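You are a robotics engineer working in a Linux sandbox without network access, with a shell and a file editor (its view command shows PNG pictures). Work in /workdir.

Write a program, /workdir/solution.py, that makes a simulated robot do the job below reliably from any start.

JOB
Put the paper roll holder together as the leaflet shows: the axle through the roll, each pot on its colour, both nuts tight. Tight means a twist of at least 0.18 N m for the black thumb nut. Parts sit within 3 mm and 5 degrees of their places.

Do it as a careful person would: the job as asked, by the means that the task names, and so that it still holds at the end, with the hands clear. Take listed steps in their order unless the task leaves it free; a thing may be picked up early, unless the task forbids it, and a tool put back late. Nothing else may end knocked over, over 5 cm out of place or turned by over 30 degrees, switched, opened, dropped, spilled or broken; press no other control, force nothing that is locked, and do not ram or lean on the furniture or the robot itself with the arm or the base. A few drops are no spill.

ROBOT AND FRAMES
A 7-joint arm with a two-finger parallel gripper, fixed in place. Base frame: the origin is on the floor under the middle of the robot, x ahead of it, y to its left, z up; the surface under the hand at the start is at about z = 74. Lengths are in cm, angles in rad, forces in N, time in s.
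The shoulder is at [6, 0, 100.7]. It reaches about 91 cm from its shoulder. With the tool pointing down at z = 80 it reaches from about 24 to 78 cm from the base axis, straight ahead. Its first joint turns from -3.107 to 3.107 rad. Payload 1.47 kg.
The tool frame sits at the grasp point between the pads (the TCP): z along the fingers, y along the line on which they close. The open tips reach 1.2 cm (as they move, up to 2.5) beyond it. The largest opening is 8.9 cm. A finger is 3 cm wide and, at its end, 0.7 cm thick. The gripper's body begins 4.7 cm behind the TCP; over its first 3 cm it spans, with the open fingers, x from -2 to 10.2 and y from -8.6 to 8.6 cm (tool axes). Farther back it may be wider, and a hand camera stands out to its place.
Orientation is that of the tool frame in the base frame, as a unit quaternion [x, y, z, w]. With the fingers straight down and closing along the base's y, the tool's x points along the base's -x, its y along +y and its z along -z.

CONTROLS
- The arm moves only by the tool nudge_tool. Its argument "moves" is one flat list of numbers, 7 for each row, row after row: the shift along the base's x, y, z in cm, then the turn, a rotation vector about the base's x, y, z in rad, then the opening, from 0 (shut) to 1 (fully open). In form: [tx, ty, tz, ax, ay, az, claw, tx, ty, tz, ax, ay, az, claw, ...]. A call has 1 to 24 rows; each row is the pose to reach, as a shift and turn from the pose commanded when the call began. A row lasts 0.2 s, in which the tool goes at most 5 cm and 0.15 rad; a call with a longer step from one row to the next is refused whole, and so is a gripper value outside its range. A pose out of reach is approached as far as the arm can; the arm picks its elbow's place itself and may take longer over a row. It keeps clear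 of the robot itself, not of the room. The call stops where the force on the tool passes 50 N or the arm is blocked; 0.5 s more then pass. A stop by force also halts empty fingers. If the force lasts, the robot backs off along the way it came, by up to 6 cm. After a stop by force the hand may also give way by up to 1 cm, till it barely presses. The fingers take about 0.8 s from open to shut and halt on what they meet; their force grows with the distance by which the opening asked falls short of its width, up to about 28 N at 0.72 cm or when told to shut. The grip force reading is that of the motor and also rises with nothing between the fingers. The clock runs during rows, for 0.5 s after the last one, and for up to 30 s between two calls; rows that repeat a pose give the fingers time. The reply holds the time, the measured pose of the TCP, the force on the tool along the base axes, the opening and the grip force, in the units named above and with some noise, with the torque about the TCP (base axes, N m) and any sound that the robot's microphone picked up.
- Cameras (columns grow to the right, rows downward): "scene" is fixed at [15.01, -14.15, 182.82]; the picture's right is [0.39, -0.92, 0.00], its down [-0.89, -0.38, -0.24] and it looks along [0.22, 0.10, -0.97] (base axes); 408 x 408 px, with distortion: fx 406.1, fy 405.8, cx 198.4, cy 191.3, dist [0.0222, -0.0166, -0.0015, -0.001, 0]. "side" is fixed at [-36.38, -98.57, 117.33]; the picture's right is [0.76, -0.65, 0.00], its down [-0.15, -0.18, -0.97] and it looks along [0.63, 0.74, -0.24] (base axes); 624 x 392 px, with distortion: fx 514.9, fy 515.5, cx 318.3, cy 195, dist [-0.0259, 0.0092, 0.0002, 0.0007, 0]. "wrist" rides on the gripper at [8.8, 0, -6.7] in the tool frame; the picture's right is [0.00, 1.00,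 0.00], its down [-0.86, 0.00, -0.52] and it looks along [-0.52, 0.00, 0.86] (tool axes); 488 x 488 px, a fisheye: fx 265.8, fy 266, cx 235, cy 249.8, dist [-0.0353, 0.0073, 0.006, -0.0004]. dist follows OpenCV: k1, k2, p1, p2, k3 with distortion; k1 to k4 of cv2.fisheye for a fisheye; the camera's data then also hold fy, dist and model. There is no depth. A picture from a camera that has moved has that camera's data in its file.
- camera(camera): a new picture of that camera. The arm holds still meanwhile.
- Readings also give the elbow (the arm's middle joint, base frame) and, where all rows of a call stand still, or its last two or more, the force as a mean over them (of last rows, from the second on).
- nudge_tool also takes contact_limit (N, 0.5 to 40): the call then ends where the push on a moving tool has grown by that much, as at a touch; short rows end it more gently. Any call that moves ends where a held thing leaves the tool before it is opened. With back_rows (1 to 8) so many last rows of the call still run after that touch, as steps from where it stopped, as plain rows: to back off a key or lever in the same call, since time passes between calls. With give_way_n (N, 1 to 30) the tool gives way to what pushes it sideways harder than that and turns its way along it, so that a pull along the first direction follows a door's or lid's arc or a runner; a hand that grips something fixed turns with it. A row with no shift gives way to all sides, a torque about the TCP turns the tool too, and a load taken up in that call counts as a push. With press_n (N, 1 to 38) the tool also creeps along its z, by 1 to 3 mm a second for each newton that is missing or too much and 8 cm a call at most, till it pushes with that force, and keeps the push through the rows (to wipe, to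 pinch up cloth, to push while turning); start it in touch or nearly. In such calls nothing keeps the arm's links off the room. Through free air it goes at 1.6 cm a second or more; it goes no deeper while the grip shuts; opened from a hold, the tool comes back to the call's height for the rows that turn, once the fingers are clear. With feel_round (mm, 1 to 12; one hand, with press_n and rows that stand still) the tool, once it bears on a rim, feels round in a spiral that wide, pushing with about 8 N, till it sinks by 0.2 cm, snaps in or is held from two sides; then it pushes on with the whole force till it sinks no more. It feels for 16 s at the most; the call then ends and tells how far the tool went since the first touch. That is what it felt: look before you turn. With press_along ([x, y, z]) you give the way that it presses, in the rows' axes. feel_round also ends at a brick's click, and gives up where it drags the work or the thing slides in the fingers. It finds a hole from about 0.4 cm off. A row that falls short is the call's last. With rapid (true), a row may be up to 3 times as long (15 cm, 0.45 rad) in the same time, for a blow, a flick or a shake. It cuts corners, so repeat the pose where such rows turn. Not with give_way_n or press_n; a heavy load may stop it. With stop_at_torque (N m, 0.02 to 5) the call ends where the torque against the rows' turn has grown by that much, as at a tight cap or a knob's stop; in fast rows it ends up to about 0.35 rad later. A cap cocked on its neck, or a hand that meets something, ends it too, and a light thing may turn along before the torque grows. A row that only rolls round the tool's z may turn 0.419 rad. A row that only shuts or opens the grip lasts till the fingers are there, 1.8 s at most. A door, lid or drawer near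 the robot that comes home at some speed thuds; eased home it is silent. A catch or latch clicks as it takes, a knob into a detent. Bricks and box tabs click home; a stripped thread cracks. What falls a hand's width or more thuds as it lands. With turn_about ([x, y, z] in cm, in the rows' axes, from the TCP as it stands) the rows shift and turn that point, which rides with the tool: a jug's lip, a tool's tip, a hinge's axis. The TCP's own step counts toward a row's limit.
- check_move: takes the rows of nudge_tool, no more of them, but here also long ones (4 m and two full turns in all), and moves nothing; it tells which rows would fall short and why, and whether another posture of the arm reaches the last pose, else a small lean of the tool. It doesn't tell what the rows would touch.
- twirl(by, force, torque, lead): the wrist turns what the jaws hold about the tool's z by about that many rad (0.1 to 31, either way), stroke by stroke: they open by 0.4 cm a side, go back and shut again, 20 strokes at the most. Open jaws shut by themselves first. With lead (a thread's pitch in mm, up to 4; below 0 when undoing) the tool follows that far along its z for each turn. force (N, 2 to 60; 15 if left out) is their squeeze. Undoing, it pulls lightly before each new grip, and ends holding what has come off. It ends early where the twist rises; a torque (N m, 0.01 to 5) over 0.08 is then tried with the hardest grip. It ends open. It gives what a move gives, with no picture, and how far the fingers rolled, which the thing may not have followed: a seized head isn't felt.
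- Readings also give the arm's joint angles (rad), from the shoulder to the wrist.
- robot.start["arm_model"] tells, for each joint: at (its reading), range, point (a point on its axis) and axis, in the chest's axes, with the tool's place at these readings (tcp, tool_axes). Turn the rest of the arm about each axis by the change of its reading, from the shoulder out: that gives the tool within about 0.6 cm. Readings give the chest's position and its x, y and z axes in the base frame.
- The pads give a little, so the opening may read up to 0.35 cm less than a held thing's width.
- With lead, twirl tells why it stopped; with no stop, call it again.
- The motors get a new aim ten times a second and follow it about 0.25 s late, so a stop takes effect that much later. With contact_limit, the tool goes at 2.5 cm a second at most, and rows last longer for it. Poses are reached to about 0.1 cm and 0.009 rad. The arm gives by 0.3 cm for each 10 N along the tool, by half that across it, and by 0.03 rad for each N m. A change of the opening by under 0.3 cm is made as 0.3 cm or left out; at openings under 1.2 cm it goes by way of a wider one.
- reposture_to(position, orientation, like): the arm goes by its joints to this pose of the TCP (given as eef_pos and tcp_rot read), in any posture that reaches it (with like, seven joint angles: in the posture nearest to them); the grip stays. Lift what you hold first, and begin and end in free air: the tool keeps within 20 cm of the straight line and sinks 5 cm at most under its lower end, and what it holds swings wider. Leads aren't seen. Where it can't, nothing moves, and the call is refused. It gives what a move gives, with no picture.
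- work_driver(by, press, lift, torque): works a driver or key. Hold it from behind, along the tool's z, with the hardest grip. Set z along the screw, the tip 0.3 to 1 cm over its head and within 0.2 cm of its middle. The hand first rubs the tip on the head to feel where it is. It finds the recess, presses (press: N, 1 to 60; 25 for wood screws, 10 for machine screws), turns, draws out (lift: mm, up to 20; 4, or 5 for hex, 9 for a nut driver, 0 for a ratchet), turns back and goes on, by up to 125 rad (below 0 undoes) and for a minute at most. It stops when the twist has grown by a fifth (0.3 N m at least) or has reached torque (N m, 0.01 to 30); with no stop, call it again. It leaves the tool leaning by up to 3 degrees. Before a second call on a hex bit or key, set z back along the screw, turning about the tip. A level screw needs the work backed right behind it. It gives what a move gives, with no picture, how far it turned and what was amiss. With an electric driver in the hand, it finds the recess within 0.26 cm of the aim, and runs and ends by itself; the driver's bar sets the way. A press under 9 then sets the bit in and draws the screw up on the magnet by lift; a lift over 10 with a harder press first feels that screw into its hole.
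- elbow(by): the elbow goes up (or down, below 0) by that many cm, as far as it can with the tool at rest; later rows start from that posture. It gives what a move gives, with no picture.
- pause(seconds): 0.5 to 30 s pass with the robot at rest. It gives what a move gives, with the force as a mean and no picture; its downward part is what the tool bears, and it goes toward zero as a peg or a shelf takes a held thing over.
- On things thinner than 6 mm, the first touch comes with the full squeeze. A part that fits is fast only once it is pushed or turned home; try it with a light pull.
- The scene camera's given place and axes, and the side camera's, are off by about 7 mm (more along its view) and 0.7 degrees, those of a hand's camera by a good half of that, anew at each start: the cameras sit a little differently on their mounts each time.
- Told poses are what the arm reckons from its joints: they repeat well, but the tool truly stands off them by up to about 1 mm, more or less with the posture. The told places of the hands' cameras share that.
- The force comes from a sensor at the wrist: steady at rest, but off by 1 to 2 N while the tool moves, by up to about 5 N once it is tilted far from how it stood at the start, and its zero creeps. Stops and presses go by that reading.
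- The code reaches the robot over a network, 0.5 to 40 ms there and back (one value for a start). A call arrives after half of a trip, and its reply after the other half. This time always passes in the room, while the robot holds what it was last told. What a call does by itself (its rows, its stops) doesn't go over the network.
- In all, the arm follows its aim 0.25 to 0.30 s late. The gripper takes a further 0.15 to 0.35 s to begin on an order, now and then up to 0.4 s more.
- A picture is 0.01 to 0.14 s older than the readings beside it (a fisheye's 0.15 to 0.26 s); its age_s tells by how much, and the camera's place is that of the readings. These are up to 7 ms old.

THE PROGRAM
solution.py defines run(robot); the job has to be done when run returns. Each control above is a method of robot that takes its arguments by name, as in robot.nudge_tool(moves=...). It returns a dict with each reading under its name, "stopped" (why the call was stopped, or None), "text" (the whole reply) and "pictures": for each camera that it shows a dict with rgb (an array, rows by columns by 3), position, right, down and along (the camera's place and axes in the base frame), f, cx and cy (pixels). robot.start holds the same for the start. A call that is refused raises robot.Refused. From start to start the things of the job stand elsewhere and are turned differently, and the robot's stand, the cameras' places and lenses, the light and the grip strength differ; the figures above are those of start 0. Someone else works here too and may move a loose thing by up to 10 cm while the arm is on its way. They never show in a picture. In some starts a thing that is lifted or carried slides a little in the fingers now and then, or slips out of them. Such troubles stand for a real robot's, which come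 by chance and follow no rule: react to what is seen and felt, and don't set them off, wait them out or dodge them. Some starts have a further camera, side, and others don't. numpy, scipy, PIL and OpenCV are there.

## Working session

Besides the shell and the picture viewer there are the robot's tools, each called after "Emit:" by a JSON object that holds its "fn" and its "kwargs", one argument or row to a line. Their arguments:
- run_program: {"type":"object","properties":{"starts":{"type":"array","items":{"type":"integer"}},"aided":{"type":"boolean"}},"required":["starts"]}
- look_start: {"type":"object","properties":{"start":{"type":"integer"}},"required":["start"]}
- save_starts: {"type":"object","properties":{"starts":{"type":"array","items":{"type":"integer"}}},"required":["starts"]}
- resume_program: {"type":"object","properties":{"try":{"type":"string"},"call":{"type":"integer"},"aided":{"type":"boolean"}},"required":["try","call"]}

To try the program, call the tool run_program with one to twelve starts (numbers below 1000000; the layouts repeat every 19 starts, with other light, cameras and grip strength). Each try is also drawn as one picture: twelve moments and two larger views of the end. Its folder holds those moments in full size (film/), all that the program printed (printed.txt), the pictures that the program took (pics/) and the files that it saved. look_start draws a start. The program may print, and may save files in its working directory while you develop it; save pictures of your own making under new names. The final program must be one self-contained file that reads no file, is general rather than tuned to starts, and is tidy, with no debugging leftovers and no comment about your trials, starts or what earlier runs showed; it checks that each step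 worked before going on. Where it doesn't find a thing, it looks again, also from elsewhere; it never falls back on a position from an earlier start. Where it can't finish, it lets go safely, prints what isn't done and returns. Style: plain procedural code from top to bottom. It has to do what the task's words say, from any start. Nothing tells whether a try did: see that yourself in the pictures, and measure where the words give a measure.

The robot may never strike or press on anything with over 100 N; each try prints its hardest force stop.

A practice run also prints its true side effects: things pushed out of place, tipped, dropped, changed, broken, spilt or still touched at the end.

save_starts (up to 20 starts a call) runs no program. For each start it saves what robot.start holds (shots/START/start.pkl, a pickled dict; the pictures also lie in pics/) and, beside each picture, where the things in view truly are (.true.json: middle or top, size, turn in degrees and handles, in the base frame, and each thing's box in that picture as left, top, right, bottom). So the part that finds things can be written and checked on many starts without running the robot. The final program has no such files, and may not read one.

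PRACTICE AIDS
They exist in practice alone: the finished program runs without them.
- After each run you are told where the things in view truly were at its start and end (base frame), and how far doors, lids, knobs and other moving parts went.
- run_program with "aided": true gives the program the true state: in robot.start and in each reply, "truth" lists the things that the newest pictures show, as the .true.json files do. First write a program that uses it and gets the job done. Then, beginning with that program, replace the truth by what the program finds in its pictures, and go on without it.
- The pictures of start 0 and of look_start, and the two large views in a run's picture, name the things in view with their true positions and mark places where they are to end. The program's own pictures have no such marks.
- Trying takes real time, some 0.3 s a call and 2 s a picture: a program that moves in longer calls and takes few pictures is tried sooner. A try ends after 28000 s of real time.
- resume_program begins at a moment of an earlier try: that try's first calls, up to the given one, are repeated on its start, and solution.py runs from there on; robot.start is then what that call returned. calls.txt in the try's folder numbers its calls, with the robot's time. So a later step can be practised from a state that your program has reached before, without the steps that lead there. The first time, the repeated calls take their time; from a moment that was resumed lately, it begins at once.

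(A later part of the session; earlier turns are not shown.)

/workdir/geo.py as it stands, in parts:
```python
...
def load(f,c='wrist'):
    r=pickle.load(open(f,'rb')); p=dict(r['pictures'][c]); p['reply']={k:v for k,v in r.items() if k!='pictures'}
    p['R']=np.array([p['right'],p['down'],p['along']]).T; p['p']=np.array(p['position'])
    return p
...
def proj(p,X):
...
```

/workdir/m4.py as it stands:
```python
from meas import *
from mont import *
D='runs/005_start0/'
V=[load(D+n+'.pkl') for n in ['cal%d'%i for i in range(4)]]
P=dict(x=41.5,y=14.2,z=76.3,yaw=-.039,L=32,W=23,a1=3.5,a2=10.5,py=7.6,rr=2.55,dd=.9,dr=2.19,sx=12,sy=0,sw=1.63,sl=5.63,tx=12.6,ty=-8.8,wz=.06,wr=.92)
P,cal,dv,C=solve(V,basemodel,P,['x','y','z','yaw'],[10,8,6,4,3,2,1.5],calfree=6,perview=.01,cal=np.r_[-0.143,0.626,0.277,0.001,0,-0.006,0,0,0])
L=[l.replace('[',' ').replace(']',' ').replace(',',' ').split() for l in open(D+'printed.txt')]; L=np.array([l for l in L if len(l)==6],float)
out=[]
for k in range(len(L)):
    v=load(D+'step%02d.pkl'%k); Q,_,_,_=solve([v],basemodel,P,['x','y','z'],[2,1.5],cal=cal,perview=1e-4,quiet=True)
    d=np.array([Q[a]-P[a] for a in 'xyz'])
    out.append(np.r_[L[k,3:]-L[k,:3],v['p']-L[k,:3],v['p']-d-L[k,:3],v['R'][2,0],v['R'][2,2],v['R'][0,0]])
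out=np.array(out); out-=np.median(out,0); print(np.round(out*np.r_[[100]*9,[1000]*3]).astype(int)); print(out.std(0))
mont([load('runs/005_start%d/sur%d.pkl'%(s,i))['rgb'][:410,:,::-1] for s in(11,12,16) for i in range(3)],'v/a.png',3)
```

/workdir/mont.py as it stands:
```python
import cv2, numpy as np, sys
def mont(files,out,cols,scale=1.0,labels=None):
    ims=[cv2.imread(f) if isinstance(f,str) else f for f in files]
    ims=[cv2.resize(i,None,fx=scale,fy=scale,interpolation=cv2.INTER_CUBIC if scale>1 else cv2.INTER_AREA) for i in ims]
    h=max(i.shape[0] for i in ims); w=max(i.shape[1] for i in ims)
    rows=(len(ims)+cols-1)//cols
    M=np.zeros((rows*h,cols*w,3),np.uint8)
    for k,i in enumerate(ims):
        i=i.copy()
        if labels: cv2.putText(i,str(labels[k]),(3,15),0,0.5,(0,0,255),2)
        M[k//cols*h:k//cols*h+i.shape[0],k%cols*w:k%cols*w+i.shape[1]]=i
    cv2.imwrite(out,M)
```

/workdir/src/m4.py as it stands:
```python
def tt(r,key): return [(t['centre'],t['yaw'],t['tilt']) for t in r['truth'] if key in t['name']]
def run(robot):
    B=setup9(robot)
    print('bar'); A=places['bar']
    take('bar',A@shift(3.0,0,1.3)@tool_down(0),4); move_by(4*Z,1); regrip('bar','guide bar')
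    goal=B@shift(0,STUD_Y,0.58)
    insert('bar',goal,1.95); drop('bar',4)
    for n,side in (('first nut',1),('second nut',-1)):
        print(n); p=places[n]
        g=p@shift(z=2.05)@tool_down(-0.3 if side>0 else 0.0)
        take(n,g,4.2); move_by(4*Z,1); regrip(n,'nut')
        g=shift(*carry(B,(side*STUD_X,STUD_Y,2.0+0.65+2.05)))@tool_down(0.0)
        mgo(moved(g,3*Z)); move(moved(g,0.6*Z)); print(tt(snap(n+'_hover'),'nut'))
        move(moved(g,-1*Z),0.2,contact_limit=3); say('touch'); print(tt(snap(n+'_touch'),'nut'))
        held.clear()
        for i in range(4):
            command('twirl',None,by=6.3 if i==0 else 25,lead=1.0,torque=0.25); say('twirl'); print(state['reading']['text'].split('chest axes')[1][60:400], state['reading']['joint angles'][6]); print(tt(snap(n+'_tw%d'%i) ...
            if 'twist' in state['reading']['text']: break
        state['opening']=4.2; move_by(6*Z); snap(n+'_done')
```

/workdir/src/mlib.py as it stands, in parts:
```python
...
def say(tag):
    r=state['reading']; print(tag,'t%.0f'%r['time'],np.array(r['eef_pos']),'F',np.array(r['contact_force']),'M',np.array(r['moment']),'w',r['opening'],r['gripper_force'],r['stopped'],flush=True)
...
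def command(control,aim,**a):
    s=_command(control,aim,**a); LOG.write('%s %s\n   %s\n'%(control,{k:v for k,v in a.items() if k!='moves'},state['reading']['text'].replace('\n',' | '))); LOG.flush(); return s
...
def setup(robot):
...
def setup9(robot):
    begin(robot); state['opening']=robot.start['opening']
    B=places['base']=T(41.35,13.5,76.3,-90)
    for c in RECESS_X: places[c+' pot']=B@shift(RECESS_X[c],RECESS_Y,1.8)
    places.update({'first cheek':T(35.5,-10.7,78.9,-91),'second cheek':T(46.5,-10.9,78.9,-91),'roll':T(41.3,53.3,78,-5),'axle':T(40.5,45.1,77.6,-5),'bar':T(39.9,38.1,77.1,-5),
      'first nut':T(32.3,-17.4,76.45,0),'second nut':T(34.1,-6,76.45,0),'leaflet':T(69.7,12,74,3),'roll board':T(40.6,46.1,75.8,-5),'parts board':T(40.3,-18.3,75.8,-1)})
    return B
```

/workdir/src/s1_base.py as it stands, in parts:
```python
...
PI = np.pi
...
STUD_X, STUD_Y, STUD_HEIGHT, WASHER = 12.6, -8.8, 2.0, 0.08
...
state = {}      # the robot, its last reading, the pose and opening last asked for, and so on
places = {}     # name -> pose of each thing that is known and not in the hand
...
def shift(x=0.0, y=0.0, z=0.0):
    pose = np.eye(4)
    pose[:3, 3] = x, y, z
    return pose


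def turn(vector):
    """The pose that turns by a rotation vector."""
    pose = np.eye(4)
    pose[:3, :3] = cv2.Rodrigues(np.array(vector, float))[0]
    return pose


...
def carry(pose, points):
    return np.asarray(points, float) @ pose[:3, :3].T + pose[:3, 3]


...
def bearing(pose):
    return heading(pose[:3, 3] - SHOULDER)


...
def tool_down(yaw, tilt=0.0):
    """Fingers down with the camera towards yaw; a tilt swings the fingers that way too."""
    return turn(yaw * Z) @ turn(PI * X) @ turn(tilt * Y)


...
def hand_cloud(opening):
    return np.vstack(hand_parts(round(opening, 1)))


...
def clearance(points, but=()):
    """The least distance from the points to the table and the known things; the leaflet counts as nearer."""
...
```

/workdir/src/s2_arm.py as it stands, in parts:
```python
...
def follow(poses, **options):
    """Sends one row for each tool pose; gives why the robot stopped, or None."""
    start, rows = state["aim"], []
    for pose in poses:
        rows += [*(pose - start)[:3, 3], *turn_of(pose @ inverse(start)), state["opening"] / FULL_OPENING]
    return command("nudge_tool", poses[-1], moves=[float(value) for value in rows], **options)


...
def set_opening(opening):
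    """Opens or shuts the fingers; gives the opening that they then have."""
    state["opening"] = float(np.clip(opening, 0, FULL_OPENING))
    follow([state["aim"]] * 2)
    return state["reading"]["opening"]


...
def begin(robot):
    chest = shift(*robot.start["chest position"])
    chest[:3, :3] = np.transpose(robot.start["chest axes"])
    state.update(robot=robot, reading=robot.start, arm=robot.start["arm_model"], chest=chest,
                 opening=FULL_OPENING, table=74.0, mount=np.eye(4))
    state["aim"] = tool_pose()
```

```bash
cd /workdir; head -16 runs/009_start9/printed.txt|cut -c1-200; sed 's/| chest position[^|]*| chest axes[^|]*//; s/| joints allow[^|]*//; s/| elbow[^|]*//; s/| joint angles[^|]*//; s/| moment[^|]*//; s/| tcp_rot[^|]*//' runs/009_start9/log.txt | sed -n 1,26p | grep time | cut -c1-230|tail -8; python3 - <<'E'
from geo import *
from mont import mont
N=['bar_pre','bar_held','bar_hover','first nut_pre','first nut_held','second nut_pre']
L=[load(f'runs/009_start9/{n}.pkl')['rgb'][...,::-1] for n in N]
mont(L,'v/a.png',3,.8)
E
```

```text
bar
down t138 [42.94 37.85 78.38] F [0.  0.3 0.3] M [-0.04  0.01  0.01] w 4.0 0.0 None
shut t140 [42.94 37.85 78.38] F [-0.2  0.4  0.6] M [-0.05  0.01  0.01] w 2.21 25.8 None
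  slid [0. 0. 0.] -5.0 0
TRAVEL FAILED t144 [42.85 37.85 84.56] F [-0.1  0.4  0.2] M [-0.04  0.    0.  ] w 0.0 20.6 stopped in row 1: the held thing left the tool; the commanded pose is now the measured one
[[ 0.   -1.   -0.   32.55]
 [-1.   -0.   -0.   10.5 ]
 [-0.    0.   -1.   83.13]
 [ 0.    0.    0.    1.  ]]
hover [32.55 10.5  78.18] t145 [42.03 35.74 84.26] F [-0.2  0.2  0.4] M [-0.03 -0.02  0.01] w 0.0 20.3 None
touch t165 [33.48 12.86 78.64] F [-0.1 -0.8  3.4] M [-0.13 -0.01  0.  ] w 0.0 19.9 stopped in row 14: the force on the tool changed by as much as was asked; the commanded pose now lies on the row's li
feel t182 [33.66 12.79 78.62] F [-2.3  3.7  8. ] M [ 0.01  0.01 -0.01] w 0.0 19.6 None
time: 181.8
eef_pos: [33.66, 12.79, 78.62]
tcp_rot: [0.746, -0.666, 0.001, -0.002]
contact_force: [-2.3, 3.7, 8.0]
   time: 139.7 | eef_pos: [42.94, 37.85, 78.38] | contact_force: [-0.2, 0.4, 0.6] | mean force: [-0.01, 0.37, 0.4] | opening: 2.21 | gripper_force: 25.8 
   time: 141.2 | eef_pos: [42.93, 37.86, 82.43] | contact_force: [-0.3, 0.3, -0.4] | opening: 2.21 | gripper_force: 25.4 
   time: 142.2 | eef_pos: [42.91, 37.84, 82.39] | contact_force: [-0.1, 0.3, -0.4] | mean force: [-0.13, 0.34, -0.38] | opening: 2.21 | gripper_force: 26.2 
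   time: 143.6 | eef_pos: [42.85, 37.85, 84.56] | contact_force: [-0.1, 0.4, 0.2] | opening: 0.0 | gripper_force: 20.6 | stopped in row 1: the held thing left the tool; the commanded pose is now the measured one
   time: 144.3 | eef_pos: [42.04, 35.75, 84.26] | contact_force: [-0.3, 0.3, -0.2] | opening: 0.0 | gripper_force: 20.2 | stopped in row 2: the held thing left the tool; the commanded pose is now the measured one
   time: 145.3 | eef_pos: [42.03, 35.74, 84.26] | contact_force: [-0.2, 0.2, 0.4] | mean force: [-0.2, 0.32, 0.17] | opening: 0.0 | gripper_force: 20.3 
   time: 150.7 | eef_pos: [39.63, 29.25, 82.62] | contact_force: [-0.3, 0.2, -0.1] | opening: 0.0 | gripper_force: 20.2 
   time: 156.1 | eef_pos: [37.17, 22.69, 81.0] | contact_force: [-0.1, 0.1, 0.3] | opening: 0.0 | gripper_force: 20.8 
```

View /workdir/v/a.png

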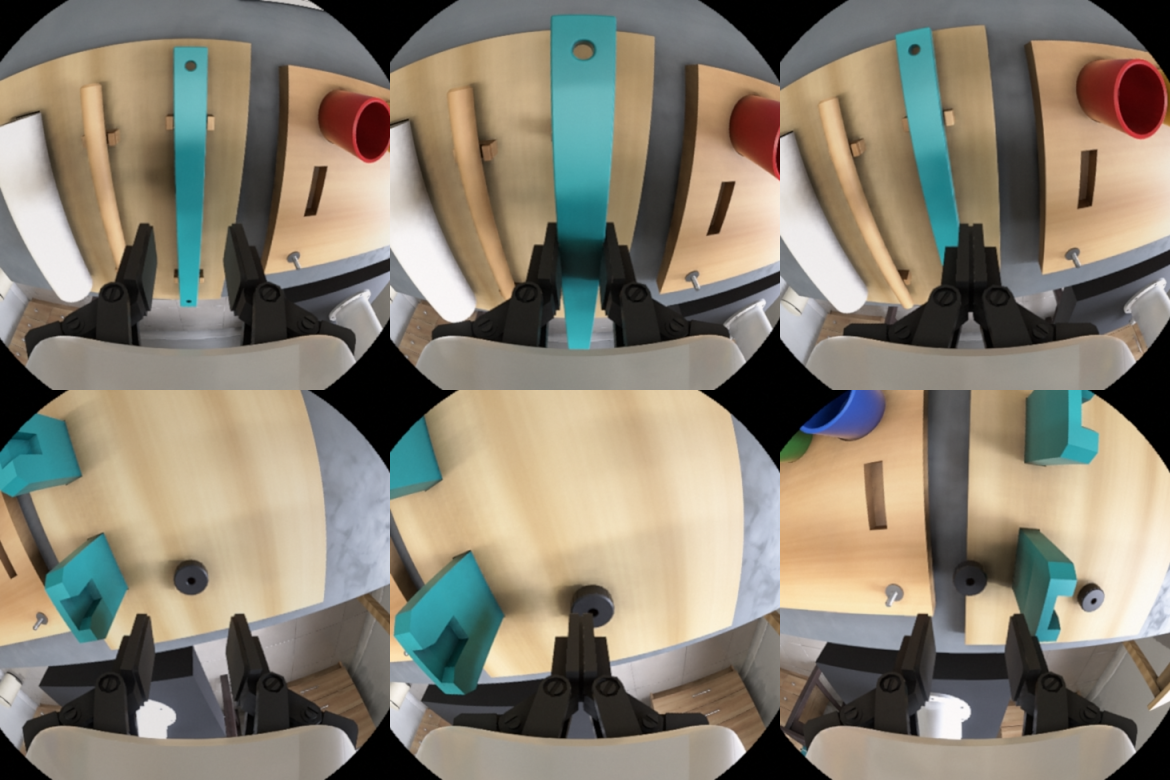

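```bash
cd /workdir; python3 - <<'E'
s=open('src/m4.py').read()
s=s.replace("B=setup9(robot)","setup(robot); B=places['base']; places['leaflet']=shift(*B[:2,3],74)@shift(28,0,0)")
s=s.replace("g=p@shift(z=2.05)@tool_down(-0.3 if side>0 else 0.0)","g=max([shift(*p[:3,3])@shift(z=2.15)@tool_down(bearing(p)+a) for a in (0,.5,-.5,1,-1,1.5,-1.5,2,-2)],key=lambda g:min(1.5,clearance(carry(g,hand_cloud(4.2)),[n,'parts board'])))")
s=s.replace("goal=B@shift(0,STUD_Y,0.58)","goal=B@shift(0,STUD_Y,0.58)@turn(PI*Z*(B[1,0]>0))")
s=s.replace("2.0+0.65+2.05","2.0+0.65+2.15")
s=s.replace("print(state['reading']['text'].split('chest axes')[1][60:400], state['reading']['joint angles'][6])","print('   ',state['reading']['text'].split('chest axes')[1][55:400].replace('\\n','|'), state['reading']['joint angles'][6])")
s=s.replace("if 'twist' in state['reading']['text']: break","if 'twist' in (state['reading']['stopped'] or '') or 'nothing' in (state['reading']['stopped'] or ''): break")
open('src/m4.py','w').write(s)
E
cat src/s1_base.py src/s2_arm.py src/mlib.py src/m4.py > solution.py
```

```text
(no output)
```

Emit:
{"fn": "run_program", "kwargs": {
  "starts": [13,15],
  "aided": true
}}

```text
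start 13: the program ran to its end; ended at 436 s after 90 calls; force stops 0; side effects: none; picture: runs/010_start13/film.png
truly, at the start (base frame, cm): roll holder base middle [42.2, 2.0, 76.1], turned -97.0 degrees; slotted holder cheek middle [41.6, -21.9, 78.9], turned -90.0 degrees; slotted holder cheek middle [52.6, -21.9, 78.9], turned -90.0 degrees; green crayon pot middle [49.6, -34.2, 78.6], turned 10.0 degrees; red crayon pot middle [33.6, -41.4, 78.6], turned 77.0 degrees; blue crayon pot middle [69.4, -29.4, 76.5], turned -88.0 degrees; yellow crayon pot middle [60.0, -40.2, 78.6], turned 20.0 degrees; drawing paper roll middle [48.3, 42.1, 78.0], turned -3.0 degrees; wooden roll axle middle [47.9, 33.9, 77.6], turned -3.0 degrees; paper guide bar middle [47.6, 26.9, 77.1], turned -3.0 degrees; black thumb nut middle [31.8, -26.2, 76.4], turned 139.0 degrees; black thumb nut middle [31.7, -20.5, 76.4], turned 101.0 degrees; holder parts board middle [46.7, -29.4, 74.9], turned -90.0 degrees
truly, at the end (base frame, cm): roll holder base middle [42.2, 2.1, 76.1], turned -97.0 degrees; slotted holder cheek middle [41.6, -21.9, 78.9], turned -90.0 degrees; slotted holder cheek middle [52.6, -21.9, 78.9], turned -90.0 degrees; green crayon pot middle [49.6, -34.2, 78.6], turned 10.0 degrees; red crayon pot middle [33.6, -41.4, 78.6], turned 77.0 degrees; blue crayon pot middle [69.4, -29.4, 76.5], turned -88.0 degrees; yellow crayon pot middle [60.0, -40.2, 78.6], turned 20.0 degrees; drawing paper roll middle [48.3, 42.1, 78.0], turned -3.0 degrees; wooden roll axle middle [47.9, 33.9, 77.6], turned -3.0 degrees; paper guide bar middle [33.4, 3.1, 76.9], turned -97.0 degrees; black thumb nut middle [31.9, -9.4, 78.0], turned -22.0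 degrees; black thumb nut middle [35.0, 15.6, 78.0], turned 39.0 degrees; paper roll board middle [48.0, 34.9, 75.6], turned -93.0 degrees; paper roll holder leaflet middle [75.0, 2.5, 87.3], turned -90.0 degrees
0), ([31.7, -20.5, 76.4], 101.0, 0)]
twirl t73 [31.89 -9.39 81.12] F [ 0.1 -0.2  0.2] M [0.04 0.01 0.01] w 4.17 0.1 None
    ingers rolled: 6.301|strokes: 3 2.534
[([31.9, -9.4, 78.6], -149.0, 0), ([31.7, -20.5, 76.4], 101.0, 0)]
twirl t135 [31.93 -9.34 80.87] F [-0.1 -0.2  0.1] M [ 0.03 -0.02  0.01] w 4.17 0.1 None
    ingers rolled: 16.406|strokes: 6 3.061
[([32.0, -9.4, 78.3], -9.0, 0), ([31.7, -20.5, 76.4], 101.0, 0)]
twirl t198 [31.97 -9.3  80.63] F [-0.1 -0.4 -0.2] M [ 0.06 -0.01  0.01] w 4.17 0.1 None
    ingers rolled: 15.533|strokes: 6 3.065
[([32.0, -9.4, 78.1], -180.0, 0), ([31.7, -20.5, 76.4], 101.0, 0)]
twirl t232 [31.91 -9.27 80.56] F [-0.2 -0.3  0. ] M [ 0.05 -0.03  0.02] w 4.17 0.1 the twist at the wrist rose to the torque asked for
    ingers rolled: 3.194|strokes: 4|stopped: the twist at the wrist rose to the torque asked for 0.576
[([31.9, -9.4, 78.0], -22.0, 0), ([31.7, -20.5, 76.4], 101.0, 0)]
second nut
down t244 [ 31.73 -20.53  78.57] F [-0.1 -0.2  0. ] M [ 0.04 -0.02  0.01] w 4.17 0.0 None
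shut t245 [ 31.74 -20.53  78.59] F [-0.2 -0.4  0.1] M [ 0.05 -0.02  0.  ] w 2.76 28.4 None
  slid [0. 0. 0.] 101.0 0
[([31.9, -9.4, 78.0], -22.0, 0), ([35.0, 15.6, 79.6], 54.0, 0)]
touch t256 [34.99 15.6  80.76] F [ 0.  -0.3  0.5] M [0.08 0.   0.  ] w 2.76 28.6 stopped in row 6: the force on the tool changed by as much as was asked; the commanded pose now lies on the row's line, as far along as the tool got
[([32.0, -9.4, 78.0], -22.0, 0), ([35.0, 15.6, 78.6], 54.0, 0)]
twirl t285 [35.02 15.61 80.68] F [-0.2 -0.1 -0.2] M [ 0.02 -0.03  0.01] w 4.17 0.0 None
    ingers rolled: 6.301|strokes: 4 0.483
[([32.0, -9.4, 78.0], -22.0, 0), ([35.0, 15.6, 78.5], 54.0, 0)]
twirl t350 [34.97 15.61 80.42] F [-0.4  0.   0.1] M [ 0.01 -0.06  0.  ] w 4.17 0.0 None
    ingers rolled: 17.977|strokes: 7 2.672
[([31.9, -9.4, 78.0], -22.0, 0), ([35.0, 15.6, 78.3], 105.0, 0)]
twirl t418 [34.94 15.63 80.18] F [-0.2 -0.5  0. ] M [ 0.08 -0.03  0.  ] w 4.2 0.0 the twist at the wrist rose to the torque asked for
    ingers rolled: 13.561|strokes: 7|stopped: the twist at the wrist rose to the torque asked for -0.337
[([31.9, -9.4, 78.0], -22.0, 0), ([35.0, 15.6, 78.0], 44.0, 0)]
twirl t433 [34.93 15.65 80.19] F [-0.4 -0.6  0.1] M [ 0.1  -0.07 -0.01] w 4.23 0.0 the twist at the wrist rose to the torque asked for
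    ingers rolled: 0.209|strokes: 2|stopped: the twist at the wrist rose to the torque asked for -0.023
[([31.9, -9.4, 78.0], -22.0, 0), ([35.0, 15.6, 78.0], 39.0, 0)]

start 15: the program ran to its end; ended at 146 s after 89 calls; force stops 0; side effects: holder nut1 on the floor; picture: runs/010_start15/film.png
truly, at the start (base frame, cm): roll holder base middle [47.6, 4.5, 76.1], turned -85.0 degrees; slotted holder cheek middle [41.7, -21.5, 78.9], turned -91.0 degrees; slotted holder cheek middle [52.7, -21.6, 78.9], turned -91.0 degrees; green crayon pot middle [44.1, -29.0, 78.6], turned -91.0 degrees; red crayon pot middle [34.9, -29.9, 78.6], turned -90.0 degrees; blue crayon pot middle [59.9, -24.0, 78.6], turned -173.0 degrees; yellow crayon pot middle [57.5, -36.7, 78.6], turned -117.0 degrees; drawing paper roll middle [46.5, 44.2, 78.0], turned 4.0 degrees; wooden roll axle middle [47.0, 36.1, 77.6], turned 4.0 degrees; paper guide bar middle [47.5, 29.1, 77.1], turned 4.0 degrees; black thumb nut middle [52.2, -13.5, 74.6], turned 167.0 degrees; black thumb nut middle [33.4, -18.3, 76.4], turned -123.0 degrees; holder parts board middle [46.6, -29.0, 74.9], turned -91.0 degrees
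truly, at the end (base frame, cm): roll holder base middle [47.3, 4.3, 76.1], turned -86.0 degrees; slotted holder cheek middle [41.7, -21.5, 78.9], turned -91.0 degrees; slotted holder cheek middle [52.7, -21.6, 78.9], turned -91.0 degrees; green crayon pot middle [44.1, -29.0, 78.6], turned -91.0 degrees; red crayon pot middle [34.9, -29.9, 78.6], turned -90.0 degrees; blue crayon pot middle [59.9, -24.0, 78.6], turned -173.0 degrees; yellow crayon pot middle [57.5, -36.7, 78.6], turned -117.0 degrees; drawing paper roll middle [46.5, 44.2, 78.0], turned 4.0 degrees; wooden roll axle middle [47.0, 36.1, 77.6], turned 4.0 degrees; paper guide bar middle [38.5, 3.7, 76.9], turned -86.0 degrees; black thumb nut middle [41.8, -8.6, 77.4], turned -90.0 degrees; black thumb nut middle [18.8, 26.6, 0.6], turned 174.0 degrees; paper roll board middle [47.0, 37.1, 75.6], turned -86.0 degrees; paper roll holder leaflet middle [74.8, 7.3, 87.3], turned -91.0 degrees
.4], -123.0, 0)]
twirl t84 [39.95 -8.87 81.02] F [-0.2  0.1  0.5] M [ 0.   -0.05  0.01] w 0.0 21.7 the jaws are shut, and hold nothing
    ingers rolled: 0.0|strokes: 0|stopped: the jaws are shut, and hold nothing -0.429
[([41.8, -8.6, 77.4], -90.0, 152), ([33.4, -18.3, 76.4], -123.0, 0)]
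twirl t87 [39.95 -8.87 81.02] F [-0.4  0.2  0.4] M [-0.02 -0.07  0.01] w 0.0 21.6 the jaws are shut, and hold nothing
    ingers rolled: 0.0|strokes: 0|stopped: the jaws are shut, and hold nothing -0.429
[([41.8, -8.6, 77.4], -90.0, 152), ([33.4, -18.3, 76.4], -123.0, 0)]
twirl t90 [39.95 -8.87 81.02] F [-0.5  0.   0.3] M [ 0.01 -0.07  0.  ] w 0.0 21.8 the jaws are shut, and hold nothing
    ingers rolled: 0.0|strokes: 0|stopped: the jaws are shut, and hold nothing -0.429
[([41.8, -8.6, 77.4], -90.0, 152), ([33.4, -18.3, 76.4], -123.0, 0)]
second nut
down t101 [ 33.32 -18.29  78.55] F [-0.4  0.   0.1] M [ 0.   -0.05  0.01] w 4.2 0.1 None
shut t102 [ 33.39 -18.34  78.53] F [-0.1 -0.1  0.1] M [ 0.   -0.01  0.01] w 2.76 28.1 None
  slid [ 0.  -0.1  0. ] -123.0 0
[([41.8, -8.6, 77.4], -90.0, 152), ([37.8, 16.3, 79.6], -61.0, 0)]
touch t112 [37.79 16.3  81.  ] F [-0.5 -0.1  0.5] M [0.01 0.01 0.  ] w 2.76 27.9 stopped in row 6: the force on the tool changed by as much as was asked; the commanded pose now lies on the row's line, as far along as the tool got
[([41.8, -8.6, 77.4], -90.0, 152), ([37.8, 16.3, 78.9], -61.0, 0)]
twirl t134 [37.8  16.31 80.75] F [-0.2  0.   0.3] M [-0.01 -0.03  0.01] w 0.0 14.8 the grip shut on nothing
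    eard: thud|fingers rolled: 2.269|strokes: 2|stopped: the grip shut on nothing -0.394
[([41.8, -8.6, 77.4], -90.0, 152), ([18.8, 26.6, 0.6], 174.0, 0)]
twirl t137 [37.8  16.31 80.75] F [-0.3  0.   0.2] M [ 0.   -0.03  0.01] w 0.0 14.9 the jaws are shut, and hold nothing
    ingers rolled: 0.0|strokes: 0|stopped: the jaws are shut, and hold nothing -0.394
[([41.8, -8.6, 77.4], -90.0, 152), ([18.8, 26.6, 0.6], 174.0, 0)]
twirl t140 [37.8  16.31 80.75] F [-0.3 -0.1  0.2] M [ 0.01 -0.04  0.  ] w 0.0 14.0 the jaws are shut, and hold nothing
    ingers rolled: 0.0|strokes: 0|stopped: the jaws are shut, and hold nothing -0.394
[([41.8, -8.6, 77.4], -90.0, 152), ([18.8, 26.6, 0.6], 174.0, 0)]
twirl t143 [37.8  16.31 80.75] F [-0.2  0.   0. ] M [ 0.02 -0.03  0.01] w 0.0 14.7 the jaws are shut, and hold nothing
    ingers rolled: 0.0|strokes: 0|stopped: the jaws are shut, and hold nothing -0.394
[([41.8, -8.6, 77.4], -90.0, 152), ([18.8, 26.6, 0.6], 174.0, 0)]
```

```bash
cd /workdir; for s in 13 15; do head -28 runs/010_start$s/printed.txt|grep -v '^\(eef\|tcp\|contact\|moment\|opening\|gripper\|joint\|elbow\|time\)'|cut -c1-170; done; grep -A1 twirl runs/010_start13/log.txt | tail -5 | sed 's/| chest position[^|]*| chest axes[^|]*//' | cut -c1-700; python3 - <<'E'
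from geo import *
from mont import mont
N=['13/bar_hover','13/first nut_hover','13/first nut_touch','13/first nut_tw3','15/bar_in','15/first nut_hover','15/second nut_hover','15/second nut_touch']
L=[load(f'runs/010_start{n}.pkl')['rgb'][20:400,85:385,::-1] for n in N]
mont(L,'v/a.png',4,1.1)
E
```

```text
bar
down t12 [50.57 26.7  78.41] F [-0.3  0.1  0.1] M [ 0.   -0.05  0.01] w 3.96 0.1 None
shut t13 [50.57 26.71 78.41] F [-0.3  0.5  0.1] M [ 0.02 -0.08  0.03] w 2.19 28.0 None
  slid [-0.  -0.1  0. ] -3.0 0
hover [33.1   0.09 78.18] t22 [33.03  0.1  80.77] F [-0.4 -0.1 -0.1] M [ 0.   -0.05  0.  ] w 2.19 27.9 None
touch t24 [33.1   0.09 78.73] F [ 0.  -0.1  0.7] M [ 0.04 -0.03  0.01] w 2.19 27.9 stopped in row 9: the force on the tool changed by as much as was asked; the commanded 
feel t30 [33.12 -0.16 78.73] F [-0.8  0.3  0.4] M [ 0.01 -0.05  0.09] w 2.19 27.7 stopped in row 3: it sank and bears again, or is held from two sides; the commanded pose
mean force: [-1.64, 0.49, 7.78]
the tool went since the first touch: [0.01,
open t32 [33.11 -0.16 78.72] F [-0.3 -0.1  0.1] M [ 0.02 -0.04  0.  ] w 3.96 0.0 None
first nut
down t43 [ 31.79 -26.22  78.52] F [-0.2  0.   0.2] M [ 0.01 -0.03  0.01] w 4.29 0.0 None
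shut t45 [ 31.79 -26.21  78.52] F [-0.2  0.   0.2] M [ 0.   -0.03  0.01] w 2.76 28.2 None
  slid [-0.1 -0.  -0.2] 138.0 1
[([31.9, -9.4, 79.4], -148.0, 1), ([31.7, -20.5, 76.4], 101.0, 0)]
touch t53 [31.92 -9.42 81.06] F [-2.   0.5 -0.3] M [0.02 0.05 0.01] w 2.76 28.3 stopped in row 5: the force on the tool changed by as much as was asked; the commanded pos
[([31.9, -9.5, 78.8], -148.0, 0), ([31.7, -20.5, 76.4], 101.0, 0)]
twirl t73 [31.89 -9.39 81.12] F [ 0.1 -0.2  0.2] M [0.04 0.01 0.01] w 4.17 0.1 None
bar
down t12 [50.53 29.33 78.44] F [ 0.1 -0.1 -0.1] M [0.   0.02 0.  ] w 4.04 0.1 None
shut t14 [50.53 29.33 78.43] F [-0.2 -0.1  0.1] M [ 0.   -0.01  0.01] w 2.2 27.8 None
  slid [0. 0. 0.] 4.0 1
hover [39.09  0.74 78.18] t21 [39.06  0.78 80.75] F [ 0.1  0.1 -0.3] M [-0.03  0.01  0.  ] w 2.2 27.8 None
touch t23 [39.13  0.76 78.74] F [-0.2 -0.3  0.5] M [0.02 0.   0.  ] w 2.2 28.1 stopped in row 9: the force on the tool changed by as much as was asked; the commanded pose
feel t33 [38.8   0.77 78.74] F [-0.6 -0.3  0.6] M [ 0.03 -0.01  0.06] w 2.2 28.5 stopped in row 3: it sank and bears again, or is held from two sides; the commanded pose 
mean force: [-0.65, -1.25, 7.38]
the tool went since the first touch: [-0.
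open t36 [38.81  0.77 78.74] F [ 0.  -0.1  0.3] M [0.01 0.   0.01] w 3.96 0.1 None
first nut
down t49 [ 52.22 -13.51  76.77] F [ 0.  -0.3  0.2] M [0.03 0.01 0.  ] w 4.24 0.1 None
shut t50 [ 52.23 -13.51  76.74] F [-0.2 -0.4  0.2] M [ 0.06 -0.02  0.  ] w 2.8 27.8 None
  slid [-0.1  0.   0. ] 167.0 180
[([39.9, -8.8, 79.6], 69.0, 180), ([33.4, -18.3, 76.4], -123.0, 0)]
touch t59 [39.88 -8.8  81.04] F [-0.2  0.   0.6] M [-0.01 -0.02  0.01] w 2.8 28.1 stopped in row 5: the force on the tool changed by as much as was asked; the commanded p
[([39.9, -8.8, 79.0], 69.0, 180), ([33.4, -18.3, 76.4], -123.0, 0)]
twirl t81 [39.88 -8.87 81.02] F [-0.8  0.3  1.4] M [-0.01 -0.04  0.01] w 0.0 21.7 the grip shut on nothing
twirl {'by': 25, 'lead': 1.0, 'torque': 0.25}
   time: 418.5 | eef_pos: [34.94, 15.63, 80.18] | tcp_rot: [0.926, 0.378, -0.007, -0.002] | contact_force: [-0.2, -0.5, 0.0] | mean force: [-0.28, -0.42, 0.0] | moment: [0.08, -0.03, 0.0] | opening: 4.2 | gripper_force: 0.0 | joint angles: [0.237, -0.133, 0.267, 2.731, 0.075, 0.553, -0.337] | elbow: [6.81, 1.59, 130.4] | fingers rolled: 13.561 | strokes: 7 | stopped: the twist at the wrist rose to the torque asked for
--
twirl {'by': 25, 'lead': 1.0, 'torque': 0.25}
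   time: 432.9 | eef_pos: [34.93, 15.65, 80.19] | tcp_rot: [0.974, 0.226, -0.006, -0.001] | contact_force: [-0.4, -0.6, 0.1] | mean force: [-0.44, -0.29, 0.0] | moment: [0.1, -0.07, -0.01] | opening: 4.23 | gripper_force: 0.0 | joint angles: [0.211, -0.136, 0.295, 2.737, 0.084, 0.548, -0.023] | elbow: [6.6, 1.71, 130.39] | fingers rolled: 0.209 | strokes: 2 | stopped: the twist at the wrist rose to the torque asked for
```

View /workdir/v/a.png

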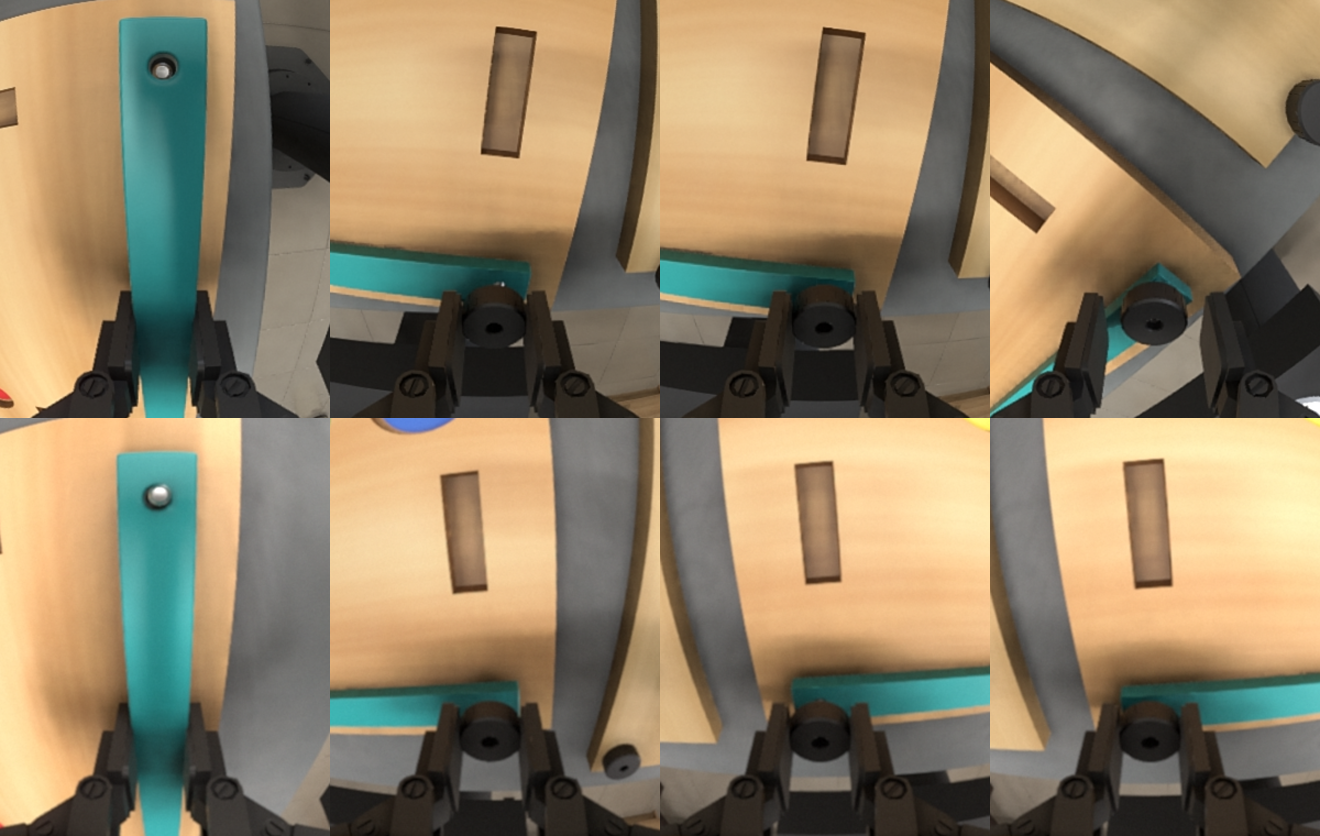

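```bash
cd /workdir; grep -n twirl runs/010_start13/calls.txt; cat > src/m5.py <<'E'
def tt(key): return [(t['centre'],t['yaw']) for t in state['robot'].camera(camera='wrist')['truth'] if key in t['name']][0]
def roll(a,rate,**kw):
    n=int(abs(a)/rate+.999); s=state['aim']; return follow([s@turn(a*(i+1)/n*Z) for i in range(n)],**kw)
def run(robot):
    begin(robot); state['opening']=4.2; say('start'); print(tt('nut'))
    roll(-5.0,0.4); say('back'); set_opening(0); say('shut')
    roll(2.0,0.4,stop_at_torque=0.06); say('fast'); print(tt('nut'))
    roll(2.4,0.1,stop_at_torque=0.06); say('slow'); print(tt('nut'),state['reading']['joint angles'][6])
    for i in range(12):
        roll(0.05,0.05); command('pause',state['aim'],seconds=0.5); r=state['reading']; print(r['joint angles'][6],r['moment'],r['contact_force'],r.get('heard'),tt('nut') if i%2 else '')
        if abs(r['moment'][2])>0.6: break
    set_opening(4.2); print(tt('nut'))
E
cat src/s1_base.py src/s2_arm.py src/mlib.py src/m5.py > solution.py
```

```text
43:43 72.7 s twirl
46:46 135.0 s twirl
49:49 197.9 s twirl
52:52 231.8 s twirl
76:76 284.7 s twirl
79:79 349.9 s twirl
82:82 418.5 s twirl
85:85 432.9 s twirl
```

Emit:
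{"fn": "resume_program", "kwargs": {
  "try": "010_start13",
  "call": 49,
  "aided": true
}}

```text
start 13: the program ran to its end; ended at 232 s after 39 calls; force stops 0; side effects: none; picture: runs/011_start13/film.png
truly, at the start (base frame, cm): roll holder base middle [42.2, 2.0, 76.1], turned -97.0 degrees; slotted holder cheek middle [41.6, -21.9, 78.9], turned -90.0 degrees; slotted holder cheek middle [52.6, -21.9, 78.9], turned -90.0 degrees; green crayon pot middle [49.6, -34.2, 78.6], turned 10.0 degrees; red crayon pot middle [33.6, -41.4, 78.6], turned 77.0 degrees; blue crayon pot middle [69.4, -29.4, 76.5], turned -88.0 degrees; yellow crayon pot middle [60.0, -40.2, 78.6], turned 20.0 degrees; drawing paper roll middle [48.3, 42.1, 78.0], turned -3.0 degrees; wooden roll axle middle [47.9, 33.9, 77.6], turned -3.0 degrees; paper guide bar middle [47.6, 26.9, 77.1], turned -3.0 degrees; black thumb nut middle [31.8, -26.2, 76.4], turned 139.0 degrees; black thumb nut middle [31.7, -20.5, 76.4], turned 101.0 degrees; holder parts board middle [46.7, -29.4, 74.9], turned -90.0 degrees
truly, at the end (base frame, cm): roll holder base middle [42.2, 2.1, 76.1], turned -97.0 degrees; slotted holder cheek middle [41.6, -21.9, 78.9], turned -90.0 degrees; slotted holder cheek middle [52.6, -21.9, 78.9], turned -90.0 degrees; green crayon pot middle [49.6, -34.2, 78.6], turned 10.0 degrees; red crayon pot middle [33.6, -41.4, 78.6], turned 77.0 degrees; blue crayon pot middle [69.4, -29.4, 76.5], turned -88.0 degrees; yellow crayon pot middle [60.0, -40.2, 78.6], turned 20.0 degrees; drawing paper roll middle [48.3, 42.1, 78.0], turned -3.0 degrees; wooden roll axle middle [47.9, 33.9, 77.6], turned -3.0 degrees; paper guide bar middle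 [33.5, 3.2, 76.9], turned -97.0 degrees; black thumb nut middle [31.9, -9.3, 78.0], turned -26.0 degrees; black thumb nut middle [31.7, -20.5, 76.4], turned 101.0 degrees; holder parts board middle [46.7, -29.4, 74.9], turned -90.0 degrees; small tree crown middle [48.7, -21.7, 56.6], turned 90.0 degrees; large roof tier middle [53.1, -35.1, 56.7], turned 90.0 degrees; paper roll holder leaflet middle [75.0, 2.5, 87.3], turned -90.0 degrees
start t198 [31.98 -9.32 80.61] F [-0.1 -0.4 -0.2] M [ 0.06 -0.01  0.01] w 4.17 0.1 None
([32.0, -9.4, 78.1], -180.0)
back t201 [32.01 -9.25 80.71] F [ 0.1 -0.3  0.1] M [0.04 0.   0.  ] w 4.17 0.0 None
shut t202 [31.94 -9.26 80.68] F [-2.1  0.2  0.9] M [0.05 0.04 0.  ] w 2.76 27.4 None
fast t204 [31.95 -9.28 80.65] F [-1.1 -0.3  0. ] M [ 0.03 -0.03  0.03] w 2.76 28.0 None
([31.9, -9.3, 78.1], 65.0)
slow t209 [31.94 -9.29 80.63] F [ 0.8 -0.7 -0.1] M [ 0.08  0.06 -0.04] w 2.76 27.9 stopped in row 12: the torque grew by the amount asked; the commanded pose is now the measured one
([31.9, -9.3, 78.0], 4.0) 1.314
1.36 [0.08, 0.13, 0.0] [0.3, -0.8, 0.5] None 
1.403 [0.09, 0.07, 0.02] [0.9, -1.4, 0.2] None ([31.9, -9.3, 78.0], -1.0)
1.45 [0.01, 0.04, -0.02] [0.1, -1.2, 0.2] None 
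1.492 [-0.04, -0.16, 0.1] [-0.9, 1.4, 0.2] None ([31.9, -9.3, 78.0], -7.0)
1.538 [-0.06, -0.15, 0.1] [-1.3, 0.9, 1.5] None 
1.583 [-0.06, -0.06, 0.13] [-1.1, 0.7, 1.2] None ([31.9, -9.3, 78.0], -13.0)
1.627 [0.0, -0.13, 0.17] [-1.8, 0.7, 1.8] None 
1.672 [-0.02, -0.14, 0.2] [-1.8, 1.0, 1.9] None ([31.9, -9.3, 78.0], -18.0)
1.717 [0.12, 0.07, 0.14] [0.9, -1.4, 0.1] None 
1.761 [0.03, -0.03, 0.1] [-0.2, -0.3, 0.1] None ([31.9, -9.3, 78.0], -23.0)
1.805 [0.02, -0.02, 0.11] [0.9, -1.2, 0.3] None 
1.85 [0.0, -0.08, 0.2] [-0.3, -0.1, 0.3] None ([31.9, -9.3, 78.0], -26.0)
([31.9, -9.3, 78.0], -26.0)
```

```bash
cd /workdir; python3 - <<'E'
s=open('src/m5.py').read()
s=s[:s.index('def run(robot)')]+'''
def run(robot):
    begin(robot); state['opening']=4.2
    print([t for t in robot.camera(camera='wrist')['truth'] if 'nut' in t['name']][0])
    roll(-5.0,0.4); set_opening(0); roll(2.0,0.4)
    for q in (0.1,0.15,0.2,0.25,0.3,0.3,0.4,0.5,0.7,1.0):
        j=state['reading']['joint angles'][6]
        command('twirl',None,by=1.5,lead=1.0,torque=q); r=state['reading']; state['opening']=4.2
        print(q,j,r['joint angles'][6],r['text'].split('chest axes')[1][58:200].replace('\\n','|'),tt('nut'))
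'''
open('src/m5.py','w').write(s)
E
cat src/s1_base.py src/s2_arm.py src/mlib.py src/m5.py > solution.py
```

```text
(no output)
```

Emit:
{"fn": "resume_program", "kwargs": {
  "try": "010_start13",
  "call": 49,
  "aided": true
}}

```text
start 13: the program ran to its end; ended at 355 s after 24 calls; force stops 0; side effects: none; picture: runs/012_start13/film.png
truly, at the start (base frame, cm): roll holder base middle [42.2, 2.0, 76.1], turned -97.0 degrees; slotted holder cheek middle [41.6, -21.9, 78.9], turned -90.0 degrees; slotted holder cheek middle [52.6, -21.9, 78.9], turned -90.0 degrees; green crayon pot middle [49.6, -34.2, 78.6], turned 10.0 degrees; red crayon pot middle [33.6, -41.4, 78.6], turned 77.0 degrees; blue crayon pot middle [69.4, -29.4, 76.5], turned -88.0 degrees; yellow crayon pot middle [60.0, -40.2, 78.6], turned 20.0 degrees; drawing paper roll middle [48.3, 42.1, 78.0], turned -3.0 degrees; wooden roll axle middle [47.9, 33.9, 77.6], turned -3.0 degrees; paper guide bar middle [47.6, 26.9, 77.1], turned -3.0 degrees; black thumb nut middle [31.8, -26.2, 76.4], turned 139.0 degrees; black thumb nut middle [31.7, -20.5, 76.4], turned 101.0 degrees; holder parts board middle [46.7, -29.4, 74.9], turned -90.0 degrees
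truly, at the end (base frame, cm): roll holder base middle [42.2, 2.1, 76.1], turned -98.0 degrees; slotted holder cheek middle [41.6, -21.9, 78.9], turned -90.0 degrees; slotted holder cheek middle [52.6, -21.9, 78.9], turned -90.0 degrees; green crayon pot middle [49.6, -34.2, 78.6], turned 10.0 degrees; red crayon pot middle [33.6, -41.4, 78.6], turned 77.0 degrees; blue crayon pot middle [69.4, -29.4, 76.5], turned -88.0 degrees; yellow crayon pot middle [60.0, -40.2, 78.6], turned 20.0 degrees; drawing paper roll middle [48.3, 42.1, 78.0], turned -3.0 degrees; wooden roll axle middle [47.9, 33.9, 77.6], turned -3.0 degrees; paper guide bar middle [33.4, 3.3, 76.9], turned -98.0 degrees; black thumb nut middle [31.8, -9.2, 78.0], turned -31.0 degrees; black thumb nut middle [31.7, -20.5, 76.4], turned 101.0 degrees; holder parts board middle [46.7, -29.4, 74.9], turned -90.0 degrees; small tree crown middle [48.7, -21.7, 56.6], turned 90.0 degrees; large roof tier middle [53.1, -35.1, 56.7], turned 90.0 degrees; paper roll holder leaflet middle [75.0, 2.5, 87.3], turned -90.0 degrees
{'name': 'black thumb nut', 'centre': [32.0, -9.4, 78.1], 'size': [2.8, 2.8, 1.3], 'yaw': -180.0, 'tilt': 0, 'foot_top_z': [77.4, 78.7]}
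0.1 0.328 1.471 ers rolled: 1.065|strokes: 3|stopped: the twist at the wrist rose to the torque asked for ([32.0, -9.4, 78.0], -7.0)
0.15 1.471 1.562 ers rolled: 0.017|strokes: 2|stopped: the twist at the wrist rose to the torque asked for ([32.0, -9.4, 78.0], -13.0)
0.2 1.562 1.606 ers rolled: 0.017|strokes: 2|stopped: the twist at the wrist rose to the torque asked for ([31.9, -9.3, 78.0], -17.0)
0.25 1.606 1.689 ers rolled: 0.017|strokes: 2|stopped: the twist at the wrist rose to the torque asked for ([31.9, -9.3, 78.0], -22.0)
0.3 1.689 1.738 ers rolled: 0.035|strokes: 2|stopped: the twist at the wrist rose to the torque asked for ([31.9, -9.3, 78.0], -25.0)
0.3 1.738 1.834 ers rolled: 0.017|strokes: 2|stopped: the twist at the wrist rose to the torque asked for ([31.9, -9.3, 78.0], -27.0)
0.4 1.834 3.061 ers rolled: 1.501|strokes: 3 ([31.9, -9.3, 78.0], -28.0)
0.5 3.061 2.56 ers rolled: 1.501|strokes: 2 ([31.8, -9.3, 78.0], -29.0)
0.7 2.56 2.991 ers rolled: 1.501|strokes: 2 ([31.8, -9.3, 78.0], -30.0)
1.0 2.991 2.473 ers rolled: 1.501|strokes: 2 ([31.8, -9.2, 78.0], -31.0)
```

```bash
cd /workdir; python3 - <<'E'
from geo import *
from mont import mont
import glob,os
L=[];lab=[]
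for s in (0,11,8,12):
    tr=[t for f in glob.glob(f'shots/{s}/pics/*scene.true.json') for t in json.load(open(f))['things'] if 'nut' in t['name'] and t['centre'][2]<76]
    for t in tr:
        k=0
        for f in sorted(glob.glob(f'runs/005_start{s}/sur*.pkl'))+sorted(glob.glob(f'runs/005_start{s}/obj[45]*.pkl')):
            p=load(f); u=proj(p,np.array(t['centre'])); d=np.linalg.norm(p['p']-t['centre'])
            if 40<u[0]<448 and 40<u[1]<380 and k<4:
                h=int(4*266/d); x,y=u.astype(int); c=p['rgb'][max(0,y-h):y+h,max(0,x-h):x+h,::-1]; L.append(cv2.resize(c,(160,160),interpolation=cv2.INTER_CUBIC)); lab.append(f'{s} {os.path.basename(f)[:-4]} {d:.0f}'); k+=1
mont(L,'v/a.png',8,1,lab)
E
```

```text
(no output)
```

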